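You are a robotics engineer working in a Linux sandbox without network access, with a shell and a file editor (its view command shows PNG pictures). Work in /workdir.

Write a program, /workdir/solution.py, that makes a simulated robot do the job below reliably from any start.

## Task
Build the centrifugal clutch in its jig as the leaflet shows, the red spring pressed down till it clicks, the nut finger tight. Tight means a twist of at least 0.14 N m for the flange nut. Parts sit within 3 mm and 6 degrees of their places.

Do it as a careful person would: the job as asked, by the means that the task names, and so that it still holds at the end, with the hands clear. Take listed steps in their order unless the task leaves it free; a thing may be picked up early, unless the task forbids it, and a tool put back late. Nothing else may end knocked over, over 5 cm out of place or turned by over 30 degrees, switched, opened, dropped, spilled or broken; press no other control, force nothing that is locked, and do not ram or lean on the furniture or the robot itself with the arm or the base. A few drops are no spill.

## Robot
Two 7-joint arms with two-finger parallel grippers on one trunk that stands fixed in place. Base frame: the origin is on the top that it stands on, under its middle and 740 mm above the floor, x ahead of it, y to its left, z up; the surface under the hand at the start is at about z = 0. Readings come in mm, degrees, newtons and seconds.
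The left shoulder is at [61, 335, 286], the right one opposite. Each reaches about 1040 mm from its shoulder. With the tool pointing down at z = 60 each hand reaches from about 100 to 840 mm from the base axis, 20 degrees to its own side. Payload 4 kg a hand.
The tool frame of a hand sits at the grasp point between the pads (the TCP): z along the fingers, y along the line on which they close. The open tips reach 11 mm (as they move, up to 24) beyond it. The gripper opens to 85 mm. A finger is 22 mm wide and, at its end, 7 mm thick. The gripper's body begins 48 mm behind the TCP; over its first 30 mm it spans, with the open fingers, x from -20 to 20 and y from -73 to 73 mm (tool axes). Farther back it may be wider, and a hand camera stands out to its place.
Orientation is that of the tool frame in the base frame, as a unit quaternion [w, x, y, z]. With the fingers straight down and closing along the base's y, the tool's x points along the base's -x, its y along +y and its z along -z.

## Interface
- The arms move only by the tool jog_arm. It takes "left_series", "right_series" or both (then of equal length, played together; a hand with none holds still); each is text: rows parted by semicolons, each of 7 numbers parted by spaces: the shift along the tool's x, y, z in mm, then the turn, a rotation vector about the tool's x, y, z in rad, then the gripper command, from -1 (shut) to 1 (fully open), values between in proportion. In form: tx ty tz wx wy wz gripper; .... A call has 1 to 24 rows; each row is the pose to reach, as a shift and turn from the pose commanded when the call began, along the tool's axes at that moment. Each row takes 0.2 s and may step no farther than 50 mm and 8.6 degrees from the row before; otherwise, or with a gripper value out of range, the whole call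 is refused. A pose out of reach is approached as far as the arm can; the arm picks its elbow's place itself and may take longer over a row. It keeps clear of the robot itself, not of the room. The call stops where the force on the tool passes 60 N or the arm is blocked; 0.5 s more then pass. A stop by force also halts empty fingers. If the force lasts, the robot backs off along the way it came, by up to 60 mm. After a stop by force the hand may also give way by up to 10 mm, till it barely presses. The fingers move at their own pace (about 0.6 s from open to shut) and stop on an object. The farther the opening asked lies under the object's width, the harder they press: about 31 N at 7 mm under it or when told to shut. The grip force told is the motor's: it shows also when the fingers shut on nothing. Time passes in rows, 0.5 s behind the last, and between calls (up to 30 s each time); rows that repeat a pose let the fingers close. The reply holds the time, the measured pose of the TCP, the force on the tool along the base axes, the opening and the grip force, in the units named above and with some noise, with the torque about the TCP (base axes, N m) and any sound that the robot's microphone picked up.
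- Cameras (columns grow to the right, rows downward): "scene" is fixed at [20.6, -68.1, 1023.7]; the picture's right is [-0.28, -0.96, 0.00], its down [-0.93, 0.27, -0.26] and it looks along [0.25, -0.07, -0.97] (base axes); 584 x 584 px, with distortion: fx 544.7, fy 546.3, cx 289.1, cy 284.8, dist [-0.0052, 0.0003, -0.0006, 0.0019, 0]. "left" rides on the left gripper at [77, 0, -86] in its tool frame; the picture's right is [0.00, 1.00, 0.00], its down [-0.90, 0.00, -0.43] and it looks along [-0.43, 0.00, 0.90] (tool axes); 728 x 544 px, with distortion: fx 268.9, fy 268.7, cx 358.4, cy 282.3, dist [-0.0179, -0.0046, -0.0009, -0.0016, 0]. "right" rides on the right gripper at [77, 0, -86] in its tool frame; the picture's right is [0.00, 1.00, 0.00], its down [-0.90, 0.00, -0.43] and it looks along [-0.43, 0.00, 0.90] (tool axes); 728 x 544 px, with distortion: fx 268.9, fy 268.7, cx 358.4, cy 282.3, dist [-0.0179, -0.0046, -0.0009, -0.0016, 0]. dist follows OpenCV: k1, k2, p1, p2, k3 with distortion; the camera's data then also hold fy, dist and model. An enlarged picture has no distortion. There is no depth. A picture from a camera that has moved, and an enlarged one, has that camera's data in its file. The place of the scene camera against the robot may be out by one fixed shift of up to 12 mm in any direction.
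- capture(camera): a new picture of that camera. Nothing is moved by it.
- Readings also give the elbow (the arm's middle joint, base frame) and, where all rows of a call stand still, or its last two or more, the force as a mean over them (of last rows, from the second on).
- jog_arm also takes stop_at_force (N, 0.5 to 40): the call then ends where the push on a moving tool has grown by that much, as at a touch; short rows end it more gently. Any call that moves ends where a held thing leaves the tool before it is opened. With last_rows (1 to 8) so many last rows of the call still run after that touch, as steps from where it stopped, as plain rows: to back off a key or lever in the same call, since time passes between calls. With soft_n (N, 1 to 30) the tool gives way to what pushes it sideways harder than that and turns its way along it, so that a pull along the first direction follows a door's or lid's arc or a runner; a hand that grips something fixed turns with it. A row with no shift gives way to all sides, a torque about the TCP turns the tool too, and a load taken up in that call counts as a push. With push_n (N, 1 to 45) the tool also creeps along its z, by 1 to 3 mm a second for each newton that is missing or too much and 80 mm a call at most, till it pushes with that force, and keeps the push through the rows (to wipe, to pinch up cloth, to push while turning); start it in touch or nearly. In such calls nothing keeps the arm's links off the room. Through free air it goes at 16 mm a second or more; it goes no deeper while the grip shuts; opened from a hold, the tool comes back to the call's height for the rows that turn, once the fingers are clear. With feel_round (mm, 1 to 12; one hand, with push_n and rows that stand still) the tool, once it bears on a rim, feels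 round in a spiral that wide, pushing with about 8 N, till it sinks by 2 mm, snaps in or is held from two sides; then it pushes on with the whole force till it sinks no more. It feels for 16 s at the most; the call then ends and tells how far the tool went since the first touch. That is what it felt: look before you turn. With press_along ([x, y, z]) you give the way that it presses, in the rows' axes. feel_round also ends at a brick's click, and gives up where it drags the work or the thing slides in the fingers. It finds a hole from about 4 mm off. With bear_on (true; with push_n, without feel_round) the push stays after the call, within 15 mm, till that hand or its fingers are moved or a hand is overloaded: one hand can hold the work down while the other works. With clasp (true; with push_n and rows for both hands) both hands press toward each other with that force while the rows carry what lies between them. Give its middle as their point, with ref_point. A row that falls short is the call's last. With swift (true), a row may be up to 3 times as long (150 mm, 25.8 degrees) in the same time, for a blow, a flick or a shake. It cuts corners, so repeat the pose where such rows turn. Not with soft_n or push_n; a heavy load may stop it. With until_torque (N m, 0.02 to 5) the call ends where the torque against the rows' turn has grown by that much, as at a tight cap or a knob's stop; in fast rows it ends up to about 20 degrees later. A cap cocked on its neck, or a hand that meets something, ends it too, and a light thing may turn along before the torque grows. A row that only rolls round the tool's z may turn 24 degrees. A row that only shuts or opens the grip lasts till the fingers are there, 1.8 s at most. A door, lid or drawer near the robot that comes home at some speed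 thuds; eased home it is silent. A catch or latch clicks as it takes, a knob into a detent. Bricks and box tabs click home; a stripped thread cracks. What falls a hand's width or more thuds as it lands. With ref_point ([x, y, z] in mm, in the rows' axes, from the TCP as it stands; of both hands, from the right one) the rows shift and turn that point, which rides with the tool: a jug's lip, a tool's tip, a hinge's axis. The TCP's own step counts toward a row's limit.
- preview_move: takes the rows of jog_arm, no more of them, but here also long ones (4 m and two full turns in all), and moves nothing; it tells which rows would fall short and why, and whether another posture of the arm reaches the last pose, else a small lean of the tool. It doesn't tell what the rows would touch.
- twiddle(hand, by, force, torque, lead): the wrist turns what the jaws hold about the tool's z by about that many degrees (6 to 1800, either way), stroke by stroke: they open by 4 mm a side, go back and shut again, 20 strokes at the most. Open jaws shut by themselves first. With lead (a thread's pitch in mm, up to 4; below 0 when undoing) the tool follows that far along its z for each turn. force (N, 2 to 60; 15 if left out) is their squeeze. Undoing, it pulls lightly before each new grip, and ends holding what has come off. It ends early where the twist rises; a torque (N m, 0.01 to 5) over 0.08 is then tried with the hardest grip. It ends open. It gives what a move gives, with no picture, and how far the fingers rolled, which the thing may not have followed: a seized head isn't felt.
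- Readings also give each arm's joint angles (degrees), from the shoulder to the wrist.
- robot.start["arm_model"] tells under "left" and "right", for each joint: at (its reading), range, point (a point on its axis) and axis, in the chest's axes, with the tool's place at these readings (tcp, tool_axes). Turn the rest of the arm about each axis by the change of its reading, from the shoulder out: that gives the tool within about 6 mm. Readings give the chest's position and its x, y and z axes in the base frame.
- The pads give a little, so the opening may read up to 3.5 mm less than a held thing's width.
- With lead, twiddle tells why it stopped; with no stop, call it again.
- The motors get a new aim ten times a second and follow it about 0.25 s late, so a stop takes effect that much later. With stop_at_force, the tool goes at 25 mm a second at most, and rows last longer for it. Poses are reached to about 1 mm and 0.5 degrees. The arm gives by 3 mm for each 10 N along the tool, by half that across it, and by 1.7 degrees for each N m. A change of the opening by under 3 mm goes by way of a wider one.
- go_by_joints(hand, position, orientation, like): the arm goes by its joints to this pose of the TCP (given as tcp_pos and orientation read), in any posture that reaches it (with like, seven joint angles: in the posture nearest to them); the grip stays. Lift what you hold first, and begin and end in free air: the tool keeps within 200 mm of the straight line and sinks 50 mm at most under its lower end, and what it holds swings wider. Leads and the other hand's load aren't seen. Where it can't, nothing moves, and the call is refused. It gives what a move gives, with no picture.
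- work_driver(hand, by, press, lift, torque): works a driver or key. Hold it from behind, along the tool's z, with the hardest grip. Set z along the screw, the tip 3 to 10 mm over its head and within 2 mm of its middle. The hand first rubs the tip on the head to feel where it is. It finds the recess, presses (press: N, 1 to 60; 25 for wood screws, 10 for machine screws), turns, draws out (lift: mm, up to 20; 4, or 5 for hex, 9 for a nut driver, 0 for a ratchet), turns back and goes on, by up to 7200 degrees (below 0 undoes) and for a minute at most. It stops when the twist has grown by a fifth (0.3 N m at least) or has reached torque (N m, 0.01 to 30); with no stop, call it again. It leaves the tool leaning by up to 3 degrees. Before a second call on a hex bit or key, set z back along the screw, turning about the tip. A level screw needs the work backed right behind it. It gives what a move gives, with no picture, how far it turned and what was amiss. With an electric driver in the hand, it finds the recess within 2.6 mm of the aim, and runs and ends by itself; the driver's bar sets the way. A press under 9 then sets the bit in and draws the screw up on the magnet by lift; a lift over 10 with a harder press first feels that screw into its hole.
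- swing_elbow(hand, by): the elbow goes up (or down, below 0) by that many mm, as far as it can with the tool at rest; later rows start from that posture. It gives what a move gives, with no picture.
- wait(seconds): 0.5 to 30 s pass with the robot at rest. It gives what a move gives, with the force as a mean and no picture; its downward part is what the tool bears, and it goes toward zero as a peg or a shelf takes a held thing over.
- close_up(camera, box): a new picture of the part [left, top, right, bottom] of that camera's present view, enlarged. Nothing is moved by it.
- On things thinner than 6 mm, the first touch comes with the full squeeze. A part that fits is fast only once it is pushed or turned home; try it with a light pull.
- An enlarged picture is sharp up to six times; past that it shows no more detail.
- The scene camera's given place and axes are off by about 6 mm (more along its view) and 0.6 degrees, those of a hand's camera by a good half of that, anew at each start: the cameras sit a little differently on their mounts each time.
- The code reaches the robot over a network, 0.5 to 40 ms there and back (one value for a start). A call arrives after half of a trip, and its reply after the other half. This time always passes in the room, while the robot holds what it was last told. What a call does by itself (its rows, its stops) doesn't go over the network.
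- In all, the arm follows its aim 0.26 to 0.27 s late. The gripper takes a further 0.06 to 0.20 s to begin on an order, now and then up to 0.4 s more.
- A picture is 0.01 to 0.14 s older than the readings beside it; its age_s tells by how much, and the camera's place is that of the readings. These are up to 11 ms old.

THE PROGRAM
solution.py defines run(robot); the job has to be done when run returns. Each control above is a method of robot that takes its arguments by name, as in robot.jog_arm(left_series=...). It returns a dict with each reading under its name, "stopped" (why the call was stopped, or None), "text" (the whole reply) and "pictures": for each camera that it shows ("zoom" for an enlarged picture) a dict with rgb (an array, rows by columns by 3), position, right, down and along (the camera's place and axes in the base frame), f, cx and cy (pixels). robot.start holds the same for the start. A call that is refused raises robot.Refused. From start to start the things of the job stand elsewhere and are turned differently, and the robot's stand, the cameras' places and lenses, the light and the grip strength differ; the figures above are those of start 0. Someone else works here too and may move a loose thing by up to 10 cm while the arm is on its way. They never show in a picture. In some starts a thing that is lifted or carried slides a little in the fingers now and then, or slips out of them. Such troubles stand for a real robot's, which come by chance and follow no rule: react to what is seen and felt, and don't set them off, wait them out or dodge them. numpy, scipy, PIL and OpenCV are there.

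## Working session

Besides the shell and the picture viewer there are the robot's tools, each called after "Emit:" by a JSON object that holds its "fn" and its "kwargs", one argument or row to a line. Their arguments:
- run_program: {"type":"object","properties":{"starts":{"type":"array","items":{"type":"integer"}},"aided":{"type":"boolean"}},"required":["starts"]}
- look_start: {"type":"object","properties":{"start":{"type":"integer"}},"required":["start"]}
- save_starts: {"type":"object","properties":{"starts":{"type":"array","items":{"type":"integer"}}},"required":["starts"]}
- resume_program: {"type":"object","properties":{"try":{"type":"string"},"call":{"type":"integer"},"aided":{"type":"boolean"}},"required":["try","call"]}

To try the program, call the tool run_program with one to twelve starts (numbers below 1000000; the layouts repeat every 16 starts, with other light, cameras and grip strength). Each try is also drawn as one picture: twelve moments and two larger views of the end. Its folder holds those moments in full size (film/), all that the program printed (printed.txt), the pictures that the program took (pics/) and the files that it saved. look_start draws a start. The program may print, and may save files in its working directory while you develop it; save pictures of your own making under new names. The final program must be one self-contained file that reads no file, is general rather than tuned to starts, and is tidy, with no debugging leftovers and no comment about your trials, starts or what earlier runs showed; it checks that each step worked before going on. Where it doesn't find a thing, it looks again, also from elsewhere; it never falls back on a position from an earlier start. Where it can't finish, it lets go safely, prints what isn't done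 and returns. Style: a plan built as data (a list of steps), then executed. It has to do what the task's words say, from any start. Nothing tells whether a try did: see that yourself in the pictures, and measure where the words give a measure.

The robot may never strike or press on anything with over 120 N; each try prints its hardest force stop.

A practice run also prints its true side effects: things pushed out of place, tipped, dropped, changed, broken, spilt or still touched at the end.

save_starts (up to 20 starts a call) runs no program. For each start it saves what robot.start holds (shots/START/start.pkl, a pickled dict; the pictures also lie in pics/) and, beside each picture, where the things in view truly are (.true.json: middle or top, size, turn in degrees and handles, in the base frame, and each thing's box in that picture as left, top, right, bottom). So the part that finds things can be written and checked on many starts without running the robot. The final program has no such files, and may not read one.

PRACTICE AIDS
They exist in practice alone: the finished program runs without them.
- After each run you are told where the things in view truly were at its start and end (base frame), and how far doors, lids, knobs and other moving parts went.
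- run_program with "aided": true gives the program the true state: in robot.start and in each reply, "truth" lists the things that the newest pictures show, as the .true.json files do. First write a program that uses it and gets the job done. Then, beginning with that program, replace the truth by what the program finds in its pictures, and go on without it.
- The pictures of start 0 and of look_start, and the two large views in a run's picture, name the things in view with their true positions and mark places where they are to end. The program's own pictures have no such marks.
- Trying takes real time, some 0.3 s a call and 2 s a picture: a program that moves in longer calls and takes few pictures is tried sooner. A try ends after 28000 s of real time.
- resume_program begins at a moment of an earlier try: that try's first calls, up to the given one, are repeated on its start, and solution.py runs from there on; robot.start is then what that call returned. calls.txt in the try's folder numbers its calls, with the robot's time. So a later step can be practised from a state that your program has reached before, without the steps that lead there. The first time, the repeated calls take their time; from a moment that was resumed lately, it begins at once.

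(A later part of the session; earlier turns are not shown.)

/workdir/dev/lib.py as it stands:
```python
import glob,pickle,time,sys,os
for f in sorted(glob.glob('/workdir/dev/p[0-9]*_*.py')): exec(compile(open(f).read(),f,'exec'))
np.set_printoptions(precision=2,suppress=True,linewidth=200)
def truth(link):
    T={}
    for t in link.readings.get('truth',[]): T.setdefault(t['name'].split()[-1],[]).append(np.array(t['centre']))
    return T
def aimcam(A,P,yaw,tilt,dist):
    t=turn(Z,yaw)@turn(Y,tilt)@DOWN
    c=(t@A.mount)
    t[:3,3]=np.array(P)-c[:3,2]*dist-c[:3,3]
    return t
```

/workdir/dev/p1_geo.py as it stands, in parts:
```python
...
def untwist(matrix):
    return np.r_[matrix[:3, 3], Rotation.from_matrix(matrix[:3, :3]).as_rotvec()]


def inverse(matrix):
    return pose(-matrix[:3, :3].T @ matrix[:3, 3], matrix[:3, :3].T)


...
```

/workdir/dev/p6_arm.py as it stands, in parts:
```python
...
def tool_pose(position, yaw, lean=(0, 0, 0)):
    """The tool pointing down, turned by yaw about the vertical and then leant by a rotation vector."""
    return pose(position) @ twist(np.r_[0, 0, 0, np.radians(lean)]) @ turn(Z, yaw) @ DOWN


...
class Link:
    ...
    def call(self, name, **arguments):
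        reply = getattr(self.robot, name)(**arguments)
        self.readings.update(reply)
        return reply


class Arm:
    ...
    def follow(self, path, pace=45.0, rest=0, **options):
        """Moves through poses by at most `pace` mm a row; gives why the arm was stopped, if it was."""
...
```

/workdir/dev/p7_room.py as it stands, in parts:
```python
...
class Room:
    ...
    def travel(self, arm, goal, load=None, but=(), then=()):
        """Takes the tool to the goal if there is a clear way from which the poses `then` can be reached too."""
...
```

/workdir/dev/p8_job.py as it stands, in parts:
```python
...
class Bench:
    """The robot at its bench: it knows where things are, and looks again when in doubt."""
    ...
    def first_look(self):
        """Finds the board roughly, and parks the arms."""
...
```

Emit:
{"fn": "run_program", "kwargs": {
  "starts": [11,15,3],
  "aided": true
}}

```text
start 11: the program ran to its end; ended at 742 s after 450 calls; force stops 0; side effects: none; picture: runs/009_start11/film.png
truly, at the start (base frame, mm): clutch shoe middle [460.0, -18.0, 22.0], turned 81.0 degrees; clutch shoe middle [318.0, -165.0, 22.0], turned -61.0 degrees; clutch shoe middle [190.0, -144.0, 22.0], turned -36.0 degrees; three-cornered shoe cover middle [277.0, 170.0, 24.0], turned -90.0 degrees; drum spacer middle [406.0, -74.0, 18.0], turned -133.0 degrees; bronze bush middle [436.0, 51.0, 23.0], turned 101.0 degrees; sprocket drum middle [454.0, -180.0, 36.0], turned 82.0 degrees; drum washer middle [260.0, -280.0, 24.0], turned -90.0 degrees; red garter spring middle [375.0, 170.0, 26.0], turned -90.0 degrees; flange nut middle [471.0, -107.0, 20.0], turned 15.0 degrees; clutch leaflet middle [610.0, -50.0, 133.0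], turned -90.0 degrees; clutch back plate middle [320.0, -50.0, 63.0], turned -90.0 degrees; clutch board middle [330.0, -50.0, 14.0], turned -90.0 degrees
truly, at the end (base frame, mm): clutch shoe middle [301.0, -43.0, 61.0], turned 121.0 degrees; clutch shoe middle [335.0, -36.0, 74.0], turned 1.0 degrees; clutch shoe middle [325.0, -71.0, 61.0], turned -120.0 degrees; three-cornered shoe cover middle [327.0, -51.0, 82.0], turned -94.0 degrees; drum spacer middle [321.0, -50.0, 86.0], turned -73.0 degrees; bronze bush middle [320.0, -50.0, 100.0], turned 87.0 degrees; sprocket drum middle [321.0, -50.0, 87.0], turned 87.0 degrees; drum washer middle [320.0, -50.0, 110.0], turned 82.0 degrees; red garter spring middle [318.0, -49.0, 73.0], turned -131.0 degrees; flange nut middle [320.0, -42.0, 117.0], turned 131.0 degrees; clutch back plate middle [321.0, -50.0, 63.0], turned -90.0 degrees; clutch board middle [330.0, -50.0, 14.0], turned -90.0 degrees; clutch leaflet middle [610.0, -50.0, 133.0], turned -90.0 degrees
-0.539, -0.002]
left_contact_force: [-0.2, -0.3, 0.2]
left_mean force: [0.0, -0.06, -0.05]
left_wrist_torque: [0.07, -0.01, -0.01]
left_grip_width: 33.3
left_gripper_force: 0.1
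left_joint angles: [-0.4, -2.5, 23.9, 101.4, 1.1, 81.0, 89.3]
left_elbow: [44.0, 335.1, 705.5]
right_tcp_pos: [320.8, -47.3, 147.5]
right_orientation: [0.001, -0.044, 0.999, 0.007]
right_contact_force: [0.0, 0.1, -0.7]
right_mean force: [-0.04, 0.28, 0.09]
right_wrist_torque: [-0.01, -0.01, -0.01]
right_grip_width: 27.0
right_gripper_force: 0.0
right_joint angles: [95.5, 39.4, 75.1, 114.3, -44.8, 62.1, -174.8]
right_elbow: [42.8, -61.5, 608.7]
chest position: [-0.0, -0.1, 285.8]
chest axes: [[1.0, 0.0, 0.0], [0.0, 1.0, 0.0], [0.0, 0.0, 1.0]]
fingers rolled: 970.0
strokes: 6
time_s: 735.2
left_tcp_pos: [329.1, 456.1, 347.0]
left_orientation: [0.001, 0.842, -0.539, -0.002]
left_contact_force: [-0.4, -0.8, -0.2]
left_mean force: [-0.11, -0.17, -0.05]
left_wrist_torque: [0.01, 0.0, 0.01]
left_grip_width: 33.3
left_gripper_force: 0.1
left_joint angles: [-0.4, -2.5, 23.9, 101.4, 1.1, 81.0, 89.3]
left_elbow: [44.0, 335.1, 705.5]
right_tcp_pos: [321.1, -47.3, 147.7]
right_orientation: [0.002, -0.044, 0.999, 0.003]
right_contact_force: [-0.3, -0.5, 0.6]
right_mean force: [0.02, -0.04, 0.8]
right_wrist_torque: [0.04, 0.03, 0.0]
right_grip_width: 0.0
right_gripper_force: 15.4
right_joint angles: [95.7, 39.7, 75.2, 113.8, -44.4, 62.5, -175.3]
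right_elbow: [40.1, -58.8, 603.5]
chest position: [-0.0, -0.1, 285.8]
chest axes: [[1.0, 0.0, 0.0], [0.0, 1.0, 0.0], [0.0, 0.0, 1.0]]
fingers rolled: 0.0
strokes: 0
stopped: the grip shut on nothing
time_s: 736.6
left_tcp_pos: [329.1, 456.1, 347.0]
left_orientation: [0.001, 0.842, -0.539, -0.002]
left_contact_force: [-0.4, -0.1, -0.3]
left_mean force: [0.16, -0.17, 0.08]
left_wrist_torque: [0.02, -0.01, 0.03]
left_grip_width: 33.3
left_gripper_force: 0.0
left_joint angles: [-0.4, -2.5, 23.9, 101.4, 1.1, 81.0, 89.3]
left_elbow: [44.0, 335.1, 705.5]
right_tcp_pos: [321.1, -47.3, 147.8]
right_orientation: [0.002, -0.044, 0.999, 0.003]
right_contact_force: [-0.6, -0.5, 0.5]
right_mean force: [-0.24, 0.05, 0.44]
right_wrist_torque: [0.01, -0.03, -0.05]
right_grip_width: 0.0
right_gripper_force: 14.9
right_joint angles: [95.7, 39.7, 75.2, 113.8, -44.4, 62.5, -175.4]
right_elbow: [40.1, -58.8, 603.5]
chest position: [-0.0, -0.1, 285.8]
chest axes: [[1.0, 0.0, 0.0], [0.0, 1.0, 0.0], [0.0, 0.0, 1.0]]
fingers rolled: 0.0
strokes: 0
stopped: the grip shut on nothing

start 15: the program crashed; ended at 389 s after 185 calls; force stops 0; side effects: none; picture: runs/009_start15/film.png
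truly, at the start (base frame, mm): clutch shoe middle [449.0, 126.0, 22.0], turned 76.0 degrees; clutch shoe middle [241.0, -139.0, 22.0], turned 127.0 degrees; clutch shoe middle [357.0, 151.0, 22.0], turned 104.0 degrees; three-cornered shoe cover middle [277.0, 70.0, 24.0], turned -90.0 degrees; drum spacer middle [198.0, 42.0, 18.0], turned -157.0 degrees; bronze bush middle [281.0, -255.0, 23.0], turned -147.0 degrees; sprocket drum middle [443.0, -327.0, 36.0], turned 28.0 degrees; drum washer middle [260.0, -380.0, 24.0], turned -90.0 degrees; red garter spring middle [375.0, 70.0, 26.0], turned -90.0 degrees; flange nut middle [454.0, -208.0, 20.0], turned -112.0 degrees; clutch leaflet middle [610.0, -150.0, 133.0], turned -90.0 degrees; clutch back plate middle [320.0, -150.0, 63.0], turned -90.0 degrees; clutch board middle [330.0, -150.0, 14.0], turned -90.0 degrees
truly, at the end (base frame, mm): clutch shoe middle [300.0, -143.0, 61.0], turned 121.0 degrees; clutch shoe middle [336.0, -136.0, 61.0], turned 1.0 degrees; clutch shoe middle [303.0, 130.0, 22.0], turned 103.0 degrees; three-cornered shoe cover middle [277.0, 70.0, 24.0], turned -90.0 degrees; drum spacer middle [198.0, 42.0, 18.0], turned -157.0 degrees; bronze bush middle [281.0, -255.0, 23.0], turned -147.0 degrees; sprocket drum middle [443.0, -327.0, 36.0], turned 28.0 degrees; drum washer middle [260.0, -380.0, 24.0], turned -90.0 degrees; red garter spring middle [375.0, 70.0, 26.0], turned -90.0 degrees; flange nut middle [454.0, -208.0, 20.0], turned -112.0 degrees; clutch back plate middle [320.0, -150.0, 63.0], turned -89.0 degrees; clutch board middle [330.0, -150.0, 14.0], turned -90.0 degrees; clutch leaflet middle [610.0, -150.0, 133.0], turned -90.0 degrees
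 21.78] tilt 0.6
   closed 58.1 57.9 35.2 [-0.3, 0.6, 0.0] 0.722276938097083 None
   in hand [0.83 0.83] [ 0.04 -0.23  0.01 -0.03  0.02 -0.18] [-0.03 -0.29  0.1  -0.25  0.04 -0.33] 58.1
  8 c107 t234 held shoe right score 0.83 at [ 335.62 -135.9   131.48] tilt 0.2
   jig [-0.03  0.06  0.    0.    0.   -0.03] 0.7067613543878538
  9 c108 t236 jig shoe right score 0.71 at [ 320.26 -149.73   80.62] tilt 0.0
   down stopped in row 12 (right hand): the force on the tool changed by as much as was asked; the commanded pose now lies on the row's line, as far along as the tool got over seat 5.3 [-0.9, -1.2, 0.6] 58.1 [ 0.63 -0.03 -0.1   0.34  0.25 -0.06]
   in hand [0.81 0.8 ] [ 0.04 -0.01 -0.02 -0.01  0.05 -0.02] [ 0.16 -0.03 -0.24 -0.01  0.2  -0.06] 58.1
 10 c115 t250 held shoe right score 0.81 at [ 336.12 -135.02   66.79] tilt 0.5
== third shoe
 11 c125 t276 inspect shoe left score 0.78 at [356.85 150.49  21.43] tilt 0.4
 12 c132 t297 before shoe right jig=True open=71.9 (-35.812548535282396, array([ 0., -0.,  0.])) score 0.06 at [356.93 149.99  21.49] tilt 0.0
third shoe: the shoe is no longer where it was
 13 c142 t333 inspect shoe left score 0.33 at [362.94 166.77  23.38] tilt 84.0
 14 c149 t362 inspect shoe left score 0.78 at [303.17 129.77  22.42] tilt 0.0
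third shoe: neither hand can get at the shoe
 15 c155 t394 inspect shoe left score 0.74 at [303.32 129.93  22.14] tilt 0.1
third shoe: neither hand can get at the shoe
 16 c161 t428 inspect shoe left score 0.77 at [303.25 129.92  21.99] tilt 0.5
third shoe: neither hand can get at the shoe
 17 c167 t460 inspect shoe left score 0.77 at [303.3  130.05  21.79] tilt 0.4
third shoe: neither hand can get at the shoe
 18 c173 t508 inspect shoe left score 0.76 at [303.38 129.89  21.88] tilt 0.8
third shoe: neither hand can get at the shoe
 19 c179 t553 inspect shoe left score 0.77 at [303.37 129.91  21.96] tilt 0.6
third shoe: neither hand can get at the shoe
 20 c185 t596 inspect shoe left score 0.77 at [303.39 130.07  21.84] tilt 0.6
third shoe: neither hand can get at the shoe
Traceback (most recent call last):
  File "solution.py", line 12, in run
    b.do(step)
    ~~~~^^^^^^
  File "/workdir/dev/p92_build.py", line 42, in do
    raise Trouble("too many tries")
<run_path>.Trouble: too many tries

start 3: the program ran to its end; ended at 964 s after 530 calls; force stops 0; side effects: none; picture: runs/009_start3/film.png
truly, at the start (base frame, mm): clutch shoe middle [207.0, -91.0, 22.0], turned 4.0 degrees; clutch shoe middle [473.0, 141.0, 22.0], turned 131.0 degrees; clutch shoe middle [402.0, -151.0, 8.0], turned 36.0 degrees; three-cornered shoe cover middle [230.0, -23.0, 24.0], turned 0.0 degrees; drum spacer middle [522.0, 10.0, 18.0], turned -42.0 degrees; bronze bush middle [518.0, 50.0, 23.0], turned -85.0 degrees; sprocket drum middle [658.0, 88.0, 36.0], turned 36.0 degrees; drum washer middle [680.0, -40.0, 24.0], turned 0.0 degrees; red garter spring middle [230.0, 75.0, 26.0], turned 0.0 degrees; flange nut middle [739.0, -82.0, 20.0], turned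 40.0 degrees; clutch leaflet middle [441.0, 308.0, 133.0], turned -1.0 degrees; clutch back plate middle [450.0, 20.0, 63.0], turned 0.0 degrees; clutch board middle [450.0, 30.0, 14.0], turned 0.0 degrees
truly, at the end (base frame, mm): clutch shoe middle [470.0, 23.0, 61.0], turned -30.0 degrees; clutch shoe middle [437.0, 36.0, 61.0], turned 89.0 degrees; clutch shoe middle [443.0, 0.0, 61.0], turned -151.0 degrees; three-cornered shoe cover middle [450.0, 27.0, 70.0], turned -2.0 degrees; drum spacer middle [450.0, 20.0, 76.0], turned -141.0 degrees; bronze bush middle [450.0, 20.0, 89.0], turned -89.0 degrees; sprocket drum middle [451.0, 20.0, 75.0], turned 28.0 degrees; drum washer middle [450.0, 20.0, 99.0], turned -46.0 degrees; red garter spring middle [450.0, 20.0, 66.0], turned -51.0 degrees; flange nut middle [450.0, 20.0, 106.0], turned 34.0 degrees; clutch back plate middle [450.0, 20.0, 63.0], turned -1.0 degrees; clutch board middle [450.0, 30.0, 14.0], turned 0.0 degrees; clutch leaflet middle [441.0, 308.0, 133.0], turned -1.0 degrees
orientation: [-0.001, 0.708, -0.706, 0.002]
left_contact_force: [-0.5, -1.0, -0.4]
left_mean force: [-0.12, 0.07, -0.09]
left_wrist_torque: [0.0, -0.01, -0.01]
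left_grip_width: 46.7
left_gripper_force: 0.0
left_joint angles: [4.7, -1.6, 4.8, 101.3, 0.0, 80.0, 90.1]
left_elbow: [48.2, 334.4, 705.9]
right_tcp_pos: [449.7, 19.8, 134.8]
right_orientation: [0.006, -0.172, 0.985, 0.0]
right_contact_force: [0.3, 0.3, 0.1]
right_mean force: [0.19, -0.06, -0.08]
right_wrist_torque: [0.0, -0.03, 0.01]
right_grip_width: 26.4
right_gripper_force: 0.1
right_joint angles: [68.1, 43.8, 45.8, 86.8, -33.5, 63.1, -175.4]
right_elbow: [176.4, -58.9, 585.4]
chest position: [0.1, 0.1, 286.0]
chest axes: [[1.0, 0.0, 0.0], [0.0, 1.0, 0.0], [0.0, 0.0, 1.0]]
fingers rolled: 820.0
strokes: 6
time_s: 910.1
left_tcp_pos: [360.5, 329.9, 343.6]
left_orientation: [-0.001, 0.708, -0.706, 0.002]
left_contact_force: [0.1, -0.3, 0.5]
left_mean force: [0.06, -0.01, 0.22]
left_wrist_torque: [0.0, 0.05, 0.03]
left_grip_width: 46.7
left_gripper_force: 0.1
left_joint angles: [4.7, -1.6, 4.8, 101.3, 0.0, 80.0, 90.1]
left_elbow: [48.2, 334.4, 705.9]
right_tcp_pos: [449.4, 19.6, 132.9]
right_orientation: [0.006, -0.168, 0.986, -0.003]
right_contact_force: [0.0, 0.5, 0.3]
right_mean force: [-0.1, 0.11, -0.14]
right_wrist_torque: [0.05, -0.02, -0.01]
right_grip_width: 26.4
right_gripper_force: 0.0
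right_joint angles: [68.6, 44.3, 46.6, 86.9, -34.0, 63.3, -175.4]
right_elbow: [172.3, -54.4, 584.7]
chest position: [0.1, 0.1, 286.0]
chest axes: [[1.0, 0.0, 0.0], [0.0, 1.0, 0.0], [0.0, 0.0, 1.0]]
fingers rolled: 900.0
strokes: 6
time_s: 959.1
left_tcp_pos: [360.5, 329.9, 343.6]
left_orientation: [-0.001, 0.708, -0.706, 0.002]
left_contact_force: [0.2, 0.4, 0.1]
left_mean force: [-0.25, 0.15, 0.1]
left_wrist_torque: [-0.05, -0.02, -0.04]
left_grip_width: 46.7
left_gripper_force: 0.1
left_joint angles: [4.6, -1.6, 4.8, 101.3, 0.0, 80.0, 90.1]
left_elbow: [48.2, 334.4, 705.9]
right_tcp_pos: [449.6, 19.7, 132.2]
right_orientation: [-0.001, 0.961, 0.278, 0.003]
right_contact_force: [0.1, -0.4, 0.6]
right_mean force: [0.01, 0.23, -0.04]
right_wrist_torque: [-0.01, -0.02, 0.01]
right_grip_width: 26.4
right_gripper_force: 0.0
right_joint angles: [38.3, 38.5, -5.9, 85.4, 4.5, 56.1, -13.2]
right_elbow: [271.0, -171.7, 616.7]
chest position: [0.1, 0.1, 286.0]
chest axes: [[1.0, 0.0, 0.0], [0.0, 1.0, 0.0], [0.0, 0.0, 1.0]]
fingers rolled: 398.0
strokes: 5
stopped: the twist at the wrist rose to the torque asked for
```

```bash
cd /workdir; grep -v -E '^(left_|right_|chest|time_s)' runs/009_start3/printed.txt | sed 's/(right hand).*over seat/ over seat/; s/(left hand).*over seat/ over seat/' | cut -c1-190
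```

```text
[450.26  30.    -0.    -0.     0.     0.05] None [449.89  19.93  14.04  -0.    -0.   -29.82]
== first shoe
  1 c52 t121 inspect shoe right score 0.73 at [206.99 -90.43  21.39] tilt 0.5
  2 c56 t134 before shoe right jig=True open=71.9 (-136.12076321789678, array([ 0., -0.,  0.])) score 0.79 at [207.25 -90.78  21.5 ] tilt 0.4
   closed 58.1 57.9 18.3 [0.4, 0.7, 0.0] 1.0030497837416787 None
   in hand [0.72 0.74] [ 0.01 -0.12  0.04 -0.03 -0.2   0.01] [-0.1  -0.12  0.5  -0.07 -1.01  0.05] 58.1
  3 c70 t158 held shoe right score 0.74 at [471.06  25.12 131.2 ] tilt 0.5
   jig [ 0.19  0.13 -0.   -0.   -0.    0.06] 0.6899337078746992
  4 c71 t160 jig shoe right score 0.69 at [450.13  19.95  80.54] tilt 0.0
   down None over seat -0.55 [-0.2, 0.9, 1.9] 58.1 [-0.74  0.26 -0.05 -0.17  0.13 -0.01]
   in hand [0.75 0.76] [ 0.06  0.01  0.01 -0.01 -0.21  0.01] [ 0.1   0.07  0.24  0.18 -1.09  0.23] 58.1
  5 c81 t180 held shoe right score 0.76 at [469.89  23.95  60.78] tilt 0.3
== second shoe
  6 c91 t211 inspect shoe left score 0.72 at [472.81 141.03  21.55] tilt 1.9
  7 c96 t223 before shoe left jig=True open=71.9 (171.01528399265217, array([ 0., -0.,  0.])) score 0.72 at [472.9  141.26  21.45] tilt 0.0
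   closed 58.1 57.9 18.4 [0.0, 0.0, 0.2] 0.23867468134162032 None
   in hand [0.72 0.74] [ 0.19 -0.07  0.07  0.01  0.08 -0.36] [-0.26 -0.11  0.62 -0.2   0.15 -0.41] 58.1
  8 c107 t240 held shoe left score 0.74 at [435.92  34.64 132.4 ] tilt 0.2
   jig [-0.35 -0.19  0.   -0.   -0.   -0.12] 0.6793555117922059
  9 c108 t243 jig shoe left score 0.68 at [449.73  19.96  80.54] tilt 0.0
   down stopped in row 13  over seat 4.65 [-0.7, -0.1, 0.4] 58.1 [-0.44 -0.56  0.05  0.13  0.11 -0.12]
   in hand [0.71 0.72] [-0.03 -0.04  0.04  0.01  0.01  0.17] [-0.38 -0.04  0.44 -0.13  0.13  0.1 ] 58.1
 10 c118 t262 held shoe left score 0.72 at [435.88  36.13  65.86] tilt 0.1
== third shoe
 11 c128 t291 inspect shoe right score 0.76 at [ 402.11 -150.7     8.04] tilt 1.8
 12 c132 t302 before shoe right jig=True open=71.9 (-104.14620676421086, array([ 0., -0.,  0.])) score 0.83 at [ 401.76 -150.61    7.72] tilt 0.3
   closed 58.0 57.9 18.3 [-0.2, -0.2, 0.1] 1.2063537063533178 None
   in hand [0.67 0.71] [ 0.23 -0.14 -0.   -0.05 -0.11  0.14] [ 0.57 -0.25 -0.01 -0.39 -1.13 -0.07] 58.0
 13 c146 t331 held shoe right score 0.71 at [443.92  -0.21 132.63] tilt 0.1
   jig [-0.1   0.09  0.    0.    0.   -0.01] 0.6782782200710279
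 14 c147 t334 jig shoe right score 0.68 at [449.7   20.09  80.54] tilt 0.0
   down stopped in row 12  over seat 4.21 [-0.2, -0.5, 0.5] 58.0 [-0.8  -0.14 -0.03 -0.17  0.06  0.09]
   in hand [0.61 0.73] [-0.53  0.09 -0.02  0.01  0.49  0.54] [-0.95 -0.14 -0.52 -0.48  3.59 -0.31] 58.0
 15 c157 t357 held shoe right score 0.73 at [443.63   0.78  65.95] tilt 3.8
== red spring
 16 c168 t383 inspect spring left score 0.66 at [230.25  74.82  25.04] tilt 1.0
 17 c172 t389 before spring left jig=True open=60.4 (67.8112835225178, array([ 0., -0.,  0.])) score 0.77 at [230.32  75.18  24.73] tilt 0.2
   closed 46.2 46.4 19.4 [0.0, -0.4, -0.1] 0.9214703760842752 None
   in hand [0.62 0.64] [-0.34 -0.27 -0.    0.06 -0.11 -0.  ] [-0.38 -0.05  0.51  0.6  -0.93  0.11] 46.2
 18 c184 t406 held spring left score 0.64 at [450.15  19.26 128.54] tilt 0.5
   jig [ 0.54  0.19 -0.   -0.    0.   -0.22] 0.5207718454055384
 19 c185 t408 jig spring left score 0.52 at [450.26  19.98  80.54] tilt 0.0
   down stopped in row 8  over seat 0.38 [-0.2, 0.2, 1.2] 46.2 [ 0.53  0.14  0.01  0.09 -0.14  0.33]
   in hand [0.67 0.71] [0.01 0.02 0.01 0.04 0.02 0.02] [-0.25  0.22  0.48  0.75  0.06  0.06] 46.2
 20 c195 t426 held spring left score 0.71 at [449.77  19.83  66.21] tilt 0.1
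left joints allow a turn about the tool's z of: [110.0, -340.0]
stopped in row 12 (left hand): the force on the tool changed by as much as was asked; the commanded pose now lies on the row's line, as far along as the tool got
left joints allow a turn about the tool's z of: [110.0, -340.0]
left joints allow a turn about the tool's z of: [110.0, -340.0]
heard: snap
== cover
 21 c206 t478 inspect cover left score 0.67 at [229.99 -23.39  24.05] tilt 0.5
 22 c210 t489 before cover left jig=True open=69.4 (60.00425829475273, array([ 0., -0.,  0.])) score 0.68 at [230.19 -23.09  23.84] tilt 0.2
   closed 54.2 55.4 16.9 [-0.1, 1.1, -0.5] 0.25514771215878557 None
   in hand [0.68 0.71] [-0.01 -0.23  0.06 -0.03  0.39 -0.07] [-0.34 -0.13  0.65  0.09  0.31  0.05] 54.2
 23 c223 t520 held cover left score 0.71 at [451.22  26.25 125.58] tilt 0.3
   jig [ 0.04 -0.1  -0.   -0.   -0.    0.2 ] 0.59048477548152
 24 c224 t525 jig cover left score 0.59 at [450.25  19.87  80.54] tilt 0.0
   down stopped in row 22  over seat 0.89 [0.5, -0.2, 1.5] 54.2 [ 0.34  0.32 -0.   -0.   -0.12  0.32]
   in hand [0.58 0.59] [-0.04 -0.01  0.01  0.02  0.22  0.14] [-0.25  0.06  0.34  0.14  0.23  0.12] 54.2
 25 c234 t557 held cover left score 0.59 at [449.94  26.9   71.32] tilt 0.1
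== spacer
 26 c242 t578 inspect spacer left score 0.69 at [522.05   9.82  18.02] tilt 1.3
 27 c247 t592 before spacer left jig=True open=38 (159.21854319982907, array([ 0., -0.,  0.])) score 0.78 at [522.38  10.11  17.9 ] tilt 0.2
   closed 24.0 24 17.9 [-0.3, 0.8, -0.4] 0.7647444532359224 None
   in hand [0.69 0.7 ] [ 0.07 -0.16  0.    0.   -0.14 -0.01] [ 0.04 -0.09  0.62  0.14 -1.26 -0.16] 24.0
 28 c261 t623 held spacer left score 0.70 at [452.18  19.89 128.7 ] tilt 0.1
   jig [ 0.12 -0.15 -0.   -0.   -0.    0.07] 0.5520028470839082
 29 c262 t626 jig spacer left score 0.55 at [450.3   19.79  80.54] tilt 0.0
   down None over seat -0.79 [-0.9, 0.0, 3.2] 24.0 [ 0.46  0.29  0.   -0.1  -0.15 -0.04]
   in hand [0.74 0.73] [ 0.08  0.01 -0.01  0.   -0.04 -0.03] [ 0.28  0.02 -0.24  0.04 -0.2   0.1 ] 24.0
 30 c272 t653 held spacer left score 0.74 at [449.73  19.76  74.81] tilt 0.2
== bush
 31 c280 t676 inspect bush left score 0.66 at [517.85  49.69  23.22] tilt 0.4
 32 c284 t686 before bush left jig=True open=31 (41.616648597755216, array([ 0., -0.,  0.])) score 0.78 at [517.94  49.71  22.97] tilt 0.3
bush: the fingers met something beside the bush
 33 c297 t712 inspect bush left score 0.71 at [518.05  49.88  23.14] tilt 0.6
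 34 c301 t718 before bush left jig=True open=31 (39.26100965996609, array([ 0., -0.,  0.])) score 0.76 at [517.86  49.74  22.87] tilt 0.3
   closed 16.8 17 20.0 [0.2, 0.3, 0.2] 0.7205309345961355 None
   in hand [0.68 0.75] [ 0.18 -0.2   0.04 -0.    0.12  0.01] [-0.94 -0.19  1.78 -0.09 -0.86 -0.28] 16.8
 35 c312 t740 held bush left score 0.75 at [451.93  21.03 132.15] tilt 0.9
   jig [-0.14 -0.39 -0.   -0.   -0.   -0.04] 0.5128628072956138
 36 c313 t743 jig bush left score 0.51 at [449.95  19.72  80.54] tilt 0.0
   down None over seat -2.0 [1.7, 2.0, 1.7] 16.8 [ 0.27 -0.1   0.01  0.01 -0.21 -0.19]
   in hand [0.76 0.78] [ 0.06  0.03 -0.01  0.   -0.02 -0.01] [ 0.76  0.02 -1.19  0.06  0.63 -0.09] 16.8
 37 c322 t769 held bush left score 0.78 at [450.15  19.75  86.55] tilt 0.2
== drum
 38 c330 t810 inspect drum left score 0.61 at [658.    87.7   35.17] tilt 0.2
 39 c334 t835 before drum left jig=True open=53.7 (65.77616552073324, array([ 0., -0.,  0.])) score 0.62 at [658.25  87.85  34.91] tilt 0.1
   closed 38.6 39.7 17.2 [-0.1, 0.5, 1.3] 0.43319836916313137 None
   in hand [0.31 0.57] [ 0.95 -0.01  0.09  0.   -0.45  0.79] [ 0.19 -0.13  1.7   0.04  0.09 -7.8 ] 36.9
 40 c345 t860 held drum left score 0.57 at [451.25  21.04 145.13] tilt 0.1
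   jig [ 0.32 -1.45 -0.   -0.    0.   -1.34] 0.5915421609157537
 41 c346 t863 jig drum left score 0.59 at [449.81  18.57  80.54] tilt 0.0
   down None over seat -1.72 [-0.2, -0.4, -0.3] 36.9 [-0.02 -0.49 -0.    0.3  -0.18  0.32]
   in hand [0.57 0.57] [-0.02 -0.03 -0.03 -0.05  0.08 -0.09] [-0.01 -0.06 -0.09 -0.11  0.11 -0.1 ] 36.9
 42 c353 t892 held drum left score 0.57 at [450.8   19.69  74.05] tilt 0.2
== washer
 43 c361 t921 inspect washer left score 0.73 at [680.14 -40.17  24.28] tilt 0.3
 44 c367 t938 before washer right jig=True open=40 (-120.65640339822667, array([ 0., -0.,  0.])) score 0.80 at [680.2  -40.12  24.05] tilt 0.1
   closed 25.3 26 16.9 [0.1, -0.4, 0.4] 1.1744574223391917 None
washer: the right arm was stopped on its way: stopped in row 13 (right hand): the held thing left the tool; the commanded pose is now the measured one
 45 c387 t976 inspect washer right score 0.79 at [531.52  13.96  15.23] tilt 1.1
 46 c391 t983 before washer right jig=True open=40 (-161.46478870334855, array([ 0., -0.,  0.])) score 0.80 at [531.5   14.12  15.36] tilt 0.1
   closed 16.0 26 0.0 [-0.9, -0.4, 5.0] 0.614195770062396 None
washer: the fingers didn't close on the washer as they should
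 47 c410 t1026 inspect washer right score 0.77 at [531.35  17.8   15.35] tilt 0.8
 48 c414 t1033 before washer right jig=True open=40 (171.87430012370604, array([ 0., -0.,  0.])) score 0.82 at [531.63  17.95  15.38] tilt 0.0
   closed 16.0 26 0.5 [0.0, 0.4, 3.0] 0.6870179123260978 None
washer: the fingers didn't close on the washer as they should
 49 c432 t1069 inspect washer right score 0.79 at [530.89  16.24  15.08] tilt 0.4
 50 c436 t1133 before washer right jig=True open=40 (141.07285063033453, array([ 0., -0.,  0.])) score 0.81 at [530.86  16.22  15.14] tilt 0.1
   closed 25.3 26 16.9 [0.2, 0.1, 3.1] 0.7154705316479881 None
   in hand [0.84 0.85] [ 0.09  0.11 -0.    0.02 -0.06 -0.01] [ 0.12  0.17  0.1   0.19 -0.32 -0.13] 25.3
 51 c448 t1164 held washer right score 0.85 at [451.1   21.15 126.85] tilt 0.1
   jig [-0.4  -0.65  0.   -0.   -0.    0.08] 0.5441682976722954
 52 c449 t1168 jig washer right score 0.54 at [449.59  19.62  80.54] tilt 0.0
   down None over seat -0.09 [-1.4, -0.6, 2.6] 25.3 [ 0.39  0.13  0.   -0.18 -0.18  0.05]
   in hand [0.83 0.83] [-0.11  0.01  0.02 -0.01  0.13 -0.08] [-0.39 -0.04  0.28 -0.11  0.42 -0.29] 25.3
 53 c459 t1194 held washer right score 0.83 at [450.17  19.62  98.64] tilt 0.2
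== flange nut
 54 c467 t1219 inspect nut right score 0.75 at [739.04 -82.19  20.58] tilt 0.3
 55 c474 t1239 before nut right jig=False open=31 (159.84471374982112, array([-3.45, -9.39,  0.  ])) score 0.80 at [739.1  -82.24  20.5 ] tilt 0.5
   closed 17.1 17 20.3 [0.5, 0.4, 0.1] 0.8843627685935281 None
   in hand [0.73 0.74] [ 0.28  0.14  0.02  0.01 -0.21  0.53] [ 0.02  0.17  1.04  0.18 -1.78  0.81] 17.1
 56 c485 t1266 held nut right score 0.74 at [349.42 -70.91  45.45] tilt 0.4
 57 c495 t1291 inspect nut right score 0.74 at [350.65 -69.49  20.8 ] tilt 0.5
 58 c499 t1299 before nut right jig=True open=31 (119.29088816613705, array([ 0., -0.,  0.])) score 0.78 at [350.77 -69.64  20.67] tilt 0.4
   closed 16.6 17 20.5 [-0.4, -0.6, 0.3] 0.7888950004599746 None
   in hand [0.72 0.74] [ 0.24  0.12  0.03  0.01 -0.05  0.04] [-1.15  0.15  2.54  0.21 -1.46  0.17] 16.6
 59 c513 t1331 held nut right score 0.74 at [449.88  20.42 126.94] tilt 0.0
   jig [ 0.03 -0.77 -0.    0.   -0.    0.05] 0.5012896073347536
 60 c514 t1334 jig nut right score 0.50 at [449.9   19.31  80.54] tilt 0.0
   down stopped in row 5  over seat 7.49 [-0.4, -0.4, 0.4] 16.6 [ 0.28  0.84 -0.    0.01 -0.05 -0.24]
   in hand [0.75 0.75] [-0.03  0.01  0.02  0.   -0.   -0.02] [-0.44  0.    0.77  0.   -0.43 -0.06] 16.6
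 61 c522 t1355 held nut right score 0.75 at [449.64  19.33 113.42] tilt 0.0
fingers rolled: 820.0
strokes: 6
fingers rolled: 900.0
strokes: 6
fingers rolled: 398.0
strokes: 5
stopped: the twist at the wrist rose to the torque asked for
```

View /workdir/runs/009_start3/film.png

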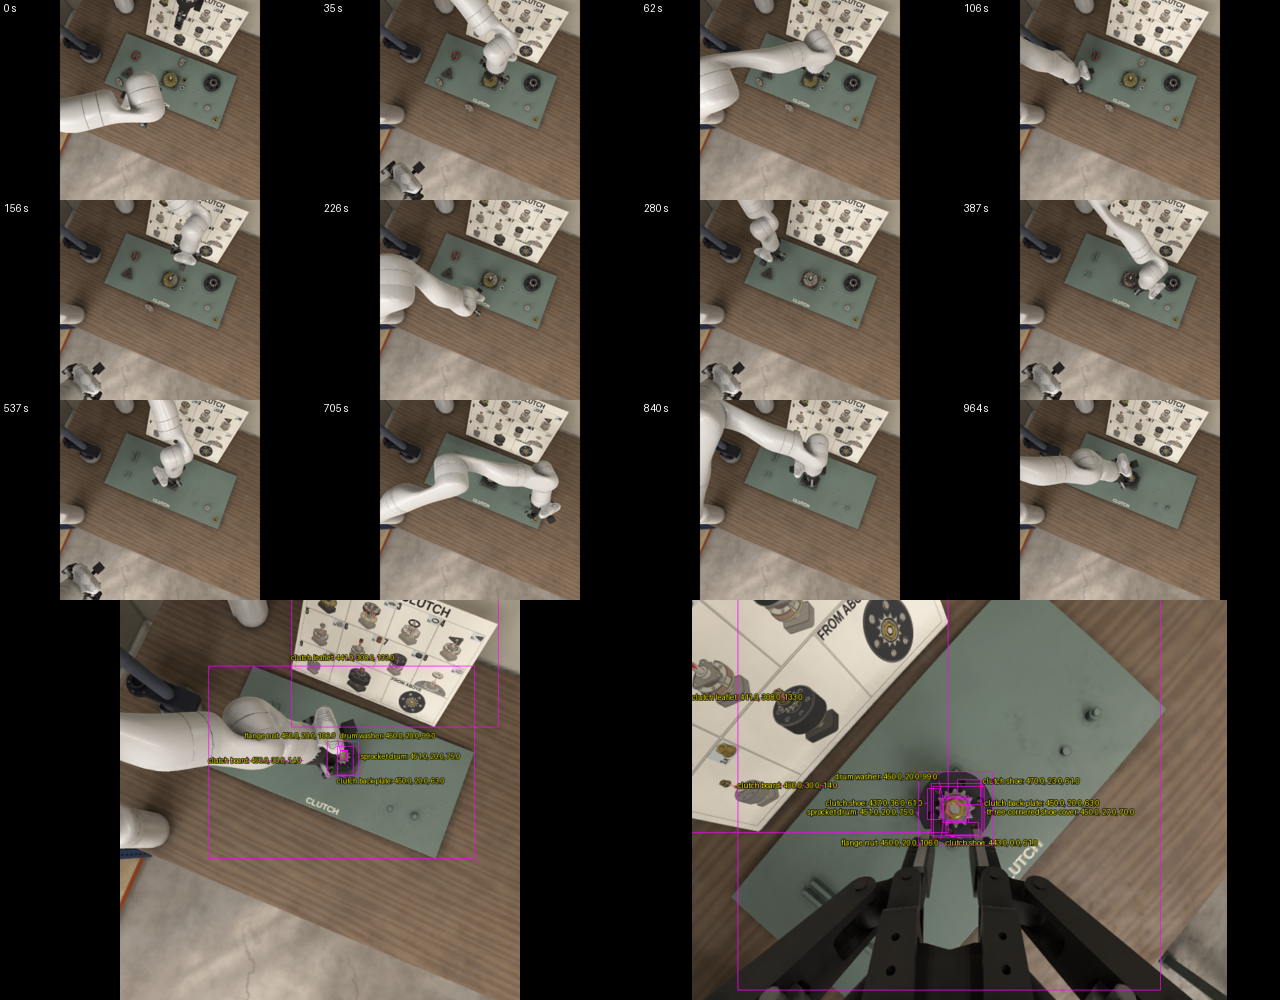

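```bash
cd /workdir; cat > log.sh <<'EOF'
#!/bin/bash
grep -v -E '^(left_|right_|left joints|right joints|chest|time_s)' runs/$1/printed.txt | sed -E 's/\((right|left) hand\): the force on the tool changed by as much as was asked; the commanded pose now lies on the row.s line, as far along as the tool got/F/; s/array//g; s/  +/ /g' | cut -c1-${2:-190}
EOF
chmod +x log.sh; ./log.sh 009_start11 | head -40; ./log.sh 009_start11 | grep -E 'closed|heard|down'; grep -A45 'held spring' runs/009_start3/printed.txt | tail -5;  awk '/20 c195/,/== cover/' runs/009_start3/printed.txt | grep -E 'left_(tcp|contact|mean|grip_w)|heard|stopped'
```

```text
[330.1 -49.77 -0. -0. 0. -89.67] [511.03 -49.69 -0. -0. 0. -89.5 ] [319.93 -49.64 13.94 0. 0. -0.12]
== first shoe
 1 c49 t108 inspect shoe right score 0.74 at [459.37 -18.25 21.76] tilt 0.3
 2 c53 t118 before shoe right jig=True open=71.9 (120.96146553433631, ([ 0., -0., 0.])) score 0.73 at [459.29 -17.93 21.59] tilt 0.3
 closed 57.8 57.9 22.4 [0.0, 0.0, -0.2] 1.2883685461393057 None
 in hand [0.71 0.77] [-0.03 0.35 0.15 0.04 0.23 0.01] [-0.71 0.36 1.06 -0.16 0.06 -0.11] 57.8
 3 c66 t139 held shoe right score 0.77 at [299.7 -42.95 132.53] tilt 0.2
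 jig [-0.26 -0.28 0. 0. -0. 0.01] 0.7150304204339393
 4 c67 t142 jig shoe right score 0.72 at [319.67 -49.92 80.44] tilt 0.0
 down None over seat -1.19 [1.8, 2.0, 1.4] 57.8 [-0.36 -0.14 -0.04 0.2 -0.1 0.15]
 in hand [0.78 0.78] [ 0.05 -0. -0.02 -0. 0.01 0.01] [ 0.18 0. -0.25 0.06 0.22 0.04] 57.8
 5 c77 t163 held shoe right score 0.78 at [299.54 -43.18 60.05] tilt 0.5
== second shoe
 6 c85 t188 inspect shoe right score 0.77 at [ 317.35 -165.12 22.04] tilt 0.3
 7 c89 t199 before shoe right jig=True open=71.9 (158.41628853143754, ([ 0., -0., 0.])) score 0.02 at [ 317.32 -165.12 22.02] tilt 0.0
second shoe: the shoe is no longer where it was
 8 c95 t221 inspect shoe right score 0.02 at [ 313.37 -173.17 27.18] tilt 101.2
 9 c101 t244 inspect shoe right score 0.79 at [ 190.03 -144.04 21.79] tilt 0.1
 10 c108 t259 before shoe left jig=True open=71.9 (-176.373818694524, ([ 0., -0., 0.])) score 0.83 at [ 190.23 -143.7 21.44] tilt 0.2
 closed 58.3 57.9 21.7 [0.6, -0.4, 0.4] 0.7246774530607374 None
 in hand [0.73 0.75] [ 0.62 -0.25 0.05 -0.04 -0.22 0.17] [ 0.62 -0.26 0.38 -0.14 -1.05 0.14] 58.3
 11 c119 t281 held shoe left score 0.75 at [324.9 -70.66 132.12] tilt 0.3
 jig [ 0.51 0.44 -0. 0. -0. -0.33] 0.7144959400001195
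 12 c120 t284 jig shoe left score 0.71 at [320.19 -49.48 80.44] tilt 0.0
 down stopped in row 13 F over seat 4.85 [-0.1, 0.0, 0.5] 58.3 [ 0.58 -0.64 0.12 0. -0.31 -0.09]
 in hand [0.76 0.76] [ 0.07 -0.01 0. -0.04 -0.16 0.04] [ 0.18 -0.07 0.04 -0.25 -0.68 -0.1 ] 58.3
 13 c130 t305 held shoe left score 0.76 at [325.22 -70.23 65.93] tilt 0.7
== third shoe
 14 c141 t335 inspect shoe right score 0.76 at [ 312.45 -248.71 21.48] tilt 0.4
 15 c148 t354 before shoe left jig=True open=71.9 (161.36770479485335, ([ 0., -0., 0.])) score 0.85 at [ 312.56 -248.43 21.3 ] tilt 0.2
 closed 57.9 57.9 22.3 [0.3, 0.5, 0.6] 1.164466078523047 None
 in hand [0.84 0.85] [ 0.11 -0.36 0.05 -0.03 0.13 -0.06] [-0.23 -0.41 0.48 -0.3 0.29 -0.13] 57.9
 16 c160 t374 held shoe left score 0.85 at [333.38 -36.22 132.78] tilt 0.2
 jig [ 0.12 0.27 -0. -0. 0. 0.22] 0.7073418256839656
 17 c161 t376 jig shoe left score 0.71 at [320.3 -49.21 80.44] tilt 0.0
 down stopped in row 4 F over seat 21.59 [-0.9, 0.1, 0.2] 57.9 [ 0.38 1.67 -0.02 -0.29 0.05 0.14]
 in hand [0.8 0.8] [-0.02 -0.01 0.01 -0.02 0.01 0. ] [-0.17 -0.03 0.2 -0.14 0.08 -0.02] 57.9
 18 c171 t391 held shoe left score 0.80 at [337.14 -36.32 82.78] tilt 0.2
== red spring
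 19 c180 t405 inspect spring left score 0.60 at [374.83 170.53 26.08] tilt 0.7
 closed 57.8 57.9 22.4 [0.0, 0.0, -0.2] 1.2883685461393057 None
 down None over seat -1.19 [1.8, 2.0, 1.4] 57.8 [-0.36 -0.14 -0.04 0.2 -0.1 0.15]
 closed 58.3 57.9 21.7 [0.6, -0.4, 0.4] 0.7246774530607374 None
 down stopped in row 13 F over seat 4.85 [-0.1, 0.0, 0.5] 58.3 [ 0.58 -0.64 0.12 0. -0.31 -0.09]
 closed 57.9 57.9 22.3 [0.3, 0.5, 0.6] 1.164466078523047 None
 down stopped in row 4 F over seat 21.59 [-0.9, 0.1, 0.2] 57.9 [ 0.38 1.67 -0.02 -0.29 0.05 0.14]
 closed 46.4 46.4 21.0 [1.0, -1.0, -0.7] 1.082053829023 None
 down stopped in row 6 F over seat 10.18 [0.0, 0.1, 0.9] 46.4 [-0.33 0.98 0.02 -0.07 0.06 -0.05]
 closed 54.0 55.4 20.2 [-0.9, -0.1, 0.9] 0.8000018843082343 None
 down stopped in row 16 F over seat 16.19 [0.9, 0.0, -0.5] 54.0 [-0.54 0.27 0.01 -0.08 0.1 -0.02]
 closed 23.9 24 22.4 [0.6, 0.2, 0.3] 0.5244391900205273 None
 down stopped in row 15 F over seat 15.48 [0.2, -0.6, -0.1] 23.9 [-0.36 -0.17 -0. 0.11 0.06 -0.21]
 closed 17.0 17 22.9 [0.7, 0.0, 1.3] 1.0311672014200632 None
 down stopped in row 12 F over seat 12.27 [-0.6, 0.8, -0.6] 17.0 [-0.18 0.85 -0. 0.15 -0.08 0.23]
 closed 36.9 39.7 24.8 [0.7, -0.3, 0.4] 0.8767409271950759 None
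 down stopped in row 13 F over seat 13.15 [-0.5, 0.1, -2.8] 36.9 [-0.16 -0.1 0. 0.02 -0.15 0.07]
 closed 23.9 26 24.7 [0.6, 0.1, 0.3] 0.5510754687545171 None
 down stopped in row 4 F over seat 13.58 [-0.6, 0.5, 0.2] 23.9 [-0.59 -1. 0. 0.02 -0.09 -0.04]
 closed 17.0 17 22.6 [1.1, 0.0, 0.1] 0.5974091425943792 None
 down stopped in row 3 F over seat 12.75 [-0.4, 0.0, 0.8] 17.2 [ 0.47 -0.44 0.01 -0.03 0.17 -0.46]
chest axes: [[1.0, 0.0, 0.0003], [0.0, 1.0, 0.0], [-0.0003, 0.0, 1.0]]
time_s: 313.5
left_tcp_pos: [446.6, 17.7, 84.5]
left_orientation: [-0.003, -0.256, 0.967, 0.0]
left_contact_force: [-8.9, 8.4, 34.8]
left_tcp_pos: [446.4, 18.0, 84.9]
left_contact_force: [0.3, 0.6, 2.7]
left_grip_width: 46.2
stopped in row 12 (left hand): the force on the tool changed by as much as was asked; the commanded pose now lies on the row's line, as far along as the tool got
left_tcp_pos: [446.4, 17.8, 84.6]
left_contact_force: [-1.6, 3.2, 19.7]
left_grip_width: 46.2
left_tcp_pos: [446.6, 17.7, 84.5]
left_contact_force: [-8.9, 8.4, 34.8]
left_grip_width: 46.2
heard: snap
```

```bash
cd /workdir; cp solution.py dev/main_aided.py; cat > solution.py <<'EOF'
exec(open('/workdir/dev/lib.py').read())
def run(robot):
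    b=Bench(robot);b.first_look()
    arm=b.arms[1]
    tool=tool_pose((330,-120,150),150)
    b.room.travel(arm,tool)
    def err(): return untwist(inverse(tool)@arm.pose)*[1,1,1,57,57,57]
    print('arrive',err())
    for k in range(3):
        arm.jog([np.zeros(6)]*2);print('zero',err())
    for k in range(5):
        arm.follow([tool],rest=2);print('corr',err())
    for ax in range(3):
        for d in (0.3,0.3,0.3,0.3,0.3,0.3,-0.3,-0.3,-0.3,-0.3,-0.3,-0.3,-0.3,-0.3,2,-2):
            e=err();r=np.zeros(6);r[ax]=d;arm.jog([r]*2);print('step',ax,d,(err()-e)[:3])
    for k in range(3):
        arm.follow([tool],rest=2);print('corr',err())
    for k in range(6):
        arm.jog([(0,0,2,0,0,0),(0,0,4,0,0,0),(0,0,5,0,0,0)]);print('down',err())
    for k in range(6):
        arm.jog([(0,0,-2,0,0,0),(0,0,-4,0,0,0),(0,0,-5,0,0,0)],stop_at_force=5);print('up F',err())
    for k in range(4):
        arm.follow([tool],rest=2,stop_at_force=5);print('corr F',err())
    for k in range(3):
        b.link.call('wait',seconds=2);print('wait',err())
EOF
```

```text
(no output)
```

Emit:
{"fn": "run_program", "kwargs": {
  "starts": [11],
  "aided": true
}}

```text
start 11: the program ran to its end; ended at 98 s after 83 calls; force stops 0; side effects: none; picture: runs/010_start11/film.png
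truly, at the start (base frame, mm): clutch shoe middle [460.0, -18.0, 22.0], turned 81.0 degrees; clutch shoe middle [318.0, -165.0, 22.0], turned -61.0 degrees; clutch shoe middle [190.0, -144.0, 22.0], turned -36.0 degrees; three-cornered shoe cover middle [277.0, 170.0, 24.0], turned -90.0 degrees; drum spacer middle [406.0, -74.0, 18.0], turned -133.0 degrees; bronze bush middle [436.0, 51.0, 23.0], turned 101.0 degrees; sprocket drum middle [454.0, -180.0, 36.0], turned 82.0 degrees; drum washer middle [260.0, -280.0, 24.0], turned -90.0 degrees; red garter spring middle [375.0, 170.0, 26.0], turned -90.0 degrees; flange nut middle [471.0, -107.0, 20.0], turned 15.0 degrees; clutch leaflet middle [610.0, -50.0, 133.0], turned -90.0 degrees; clutch back plate middle [320.0, -50.0, 63.0], turned -90.0 degrees; clutch board middle [330.0, -50.0, 14.0], turned -90.0 degrees
truly, at the end (base frame, mm): clutch shoe middle [460.0, -18.0, 22.0], turned 81.0 degrees; clutch shoe middle [318.0, -165.0, 22.0], turned -61.0 degrees; clutch shoe middle [190.0, -144.0, 22.0], turned -36.0 degrees; three-cornered shoe cover middle [277.0, 170.0, 24.0], turned -90.0 degrees; drum spacer middle [406.0, -74.0, 18.0], turned -133.0 degrees; bronze bush middle [436.0, 51.0, 23.0], turned 101.0 degrees; sprocket drum middle [454.0, -180.0, 36.0], turned 82.0 degrees; drum washer middle [260.0, -280.0, 24.0], turned -90.0 degrees; red garter spring middle [375.0, 170.0, 26.0], turned -90.0 degrees; flange nut middle [471.0, -107.0, 20.0], turned 15.0 degrees; clutch back plate middle [320.0, -50.0, 63.0], turned -90.0 degrees; clutch board middle [330.0, -50.0, 14.0], turned -90.0 degrees; clutch leaflet middle [610.0, -50.0, 133.0], turned -90.0 degrees
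 0.2  -0.06 -0.22  0.27]
corr [-0.11 -0.4   0.3   0.09  0.33 -0.2 ]
corr [ 0.2   0.35  0.3  -0.06 -0.22  0.27]
corr [ 0.26  0.66 -0.8   0.17  0.19 -0.2 ]
step 0 0.3 [ 0.09 -0.05  0.1 ]
step 0 0.3 [-0.1  -0.17  1.  ]
step 0 0.3 [ 0.38 -1.14 -0.2 ]
step 0 0.3 [0. 0. 0.]
step 0 0.3 [0. 0. 0.]
step 0 0.3 [ 0.43  1.14 -0.1 ]
step 0 -0.3 [ 0.04 -0.14 -0.7 ]
step 0 -0.3 [-0.43 -1.14  0.  ]
step 0 -0.3 [-0.35  1.59  0.3 ]
step 0 -0.3 [-0.69 -0.99  0.  ]
step 0 -0.3 [0. 0. 0.]
step 0 -0.3 [-0.85  0.72 -1.3 ]
step 0 -0.3 [ 0.09 -0.05  0.1 ]
step 0 -0.3 [0. 0. 0.]
step 0 2 [1.95 0.38 0.  ]
step 0 -2 [-2.59  0.11  1.  ]
step 1 0.3 [0.14 0.04 0.  ]
step 1 0.3 [ 1.45  0.32 -1.  ]
step 1 0.3 [-0.99  0.69 -0.2 ]
step 1 0.3 [0.  0.  0.1]
step 1 0.3 [0.54 0.73 1.3 ]
step 1 0.3 [-0.82  0.59  0.  ]
step 1 -0.3 [ 0.95 -0.55 -0.1 ]
step 1 -0.3 [0. 0. 0.]
step 1 -0.3 [-0.77 -0.94  0.1 ]
step 1 -0.3 [-0.19 -0.93  0.1 ]
step 1 -0.3 [ 0.69 -0.4   0.  ]
step 1 -0.3 [-0.14 -0.04  0.  ]
step 1 -0.3 [ 0.09 -0.05  0.  ]
step 1 -0.3 [-1.35 -0.14  0.2 ]
step 1 2 [ 1.09  1.68 -1.2 ]
step 1 -2 [-0.75 -1.3   0.4 ]
step 2 0.3 [-0.38 -1.05 -0.2 ]
step 2 0.3 [0.05 0.09 1.1 ]
step 2 0.3 [ 0.   0.  -0.1]
step 2 0.3 [0. 0. 0.]
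step 2 0.3 [0.67 0.77 0.3 ]
step 2 0.3 [0.05 0.09 1.  ]
step 2 -0.3 [ 0.   0.  -0.1]
step 2 -0.3 [-0.11 -0.4  -1.2 ]
step 2 -0.3 [-0.04  0.14  0.1 ]
step 2 -0.3 [0. 0. 0.]
step 2 -0.3 [0. 0. 0.]
step 2 -0.3 [0. 0. 0.]
step 2 -0.3 [-0.14 -0.04 -0.9 ]
step 2 -0.3 [ 0.47 -1.19 -0.1 ]
step 2 2 [-0.82  0.59  2.2 ]
step 2 -2 [-0.1  -0.17 -2.3 ]
corr [ 0.82  0.22  0.6  -0.17 -0.19  0.27]
corr [ 0.12 -0.19 -1.1   0.06  0.22 -0.2 ]
corr [-0.76  0.09  0.5  -0.17 -0.19 -0.2 ]
down [-0.61  0.35  5.3  -0.17 -0.19 -0.2 ]
down [ 0.91  0.98 10.2  -0.28 -0.16 -0.2 ]
down [ 1.01  1.15 15.1  -0.17 -0.19 -0.2 ]
down [ 0.23  0.79 20.1  -0.17 -0.19 -0.2 ]
down [ 0.19  1.74 25.3  -0.17 -0.19 -0.2 ]
down [-0.36  0.78 30.1  -0.17 -0.19 -0.2 ]
up F [-0.81  0.   23.9  -0.17 -0.19 -0.2 ]
up F [-0.37  1.37 20.7  -0.17 -0.19 -0.2 ]
up F [-0.57  1.02 15.9  -0.17 -0.19 -0.2 ]
up F [ 0.18  0.71  9.7  -0.17 -0.19 -0.2 ]
up F [ 0.11  0.4   4.9  -0.17 -0.19 -0.2 ]
up F [ 0.85  0.67  0.2  -0.17 -0.19 -0.2 ]
corr F [ 0.25 -0.37 -0.9   0.06  0.22  0.27]
corr F [-0.6  -0.23  0.6  -0.17 -0.19 -0.2 ]
corr F [-0.37 -0.25  0.8   0.06  0.22  0.27]
corr F [-0.27 -0.07 -0.2  -0.17 -0.19 -0.2 ]
wait [-0.27 -0.07 -0.2  -0.17 -0.19 -0.2 ]
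wait [-0.27 -0.07 -0.2  -0.17 -0.19 -0.2 ]
wait [-0.27 -0.07 -0.2  -0.17 -0.19 -0.2 ]
```

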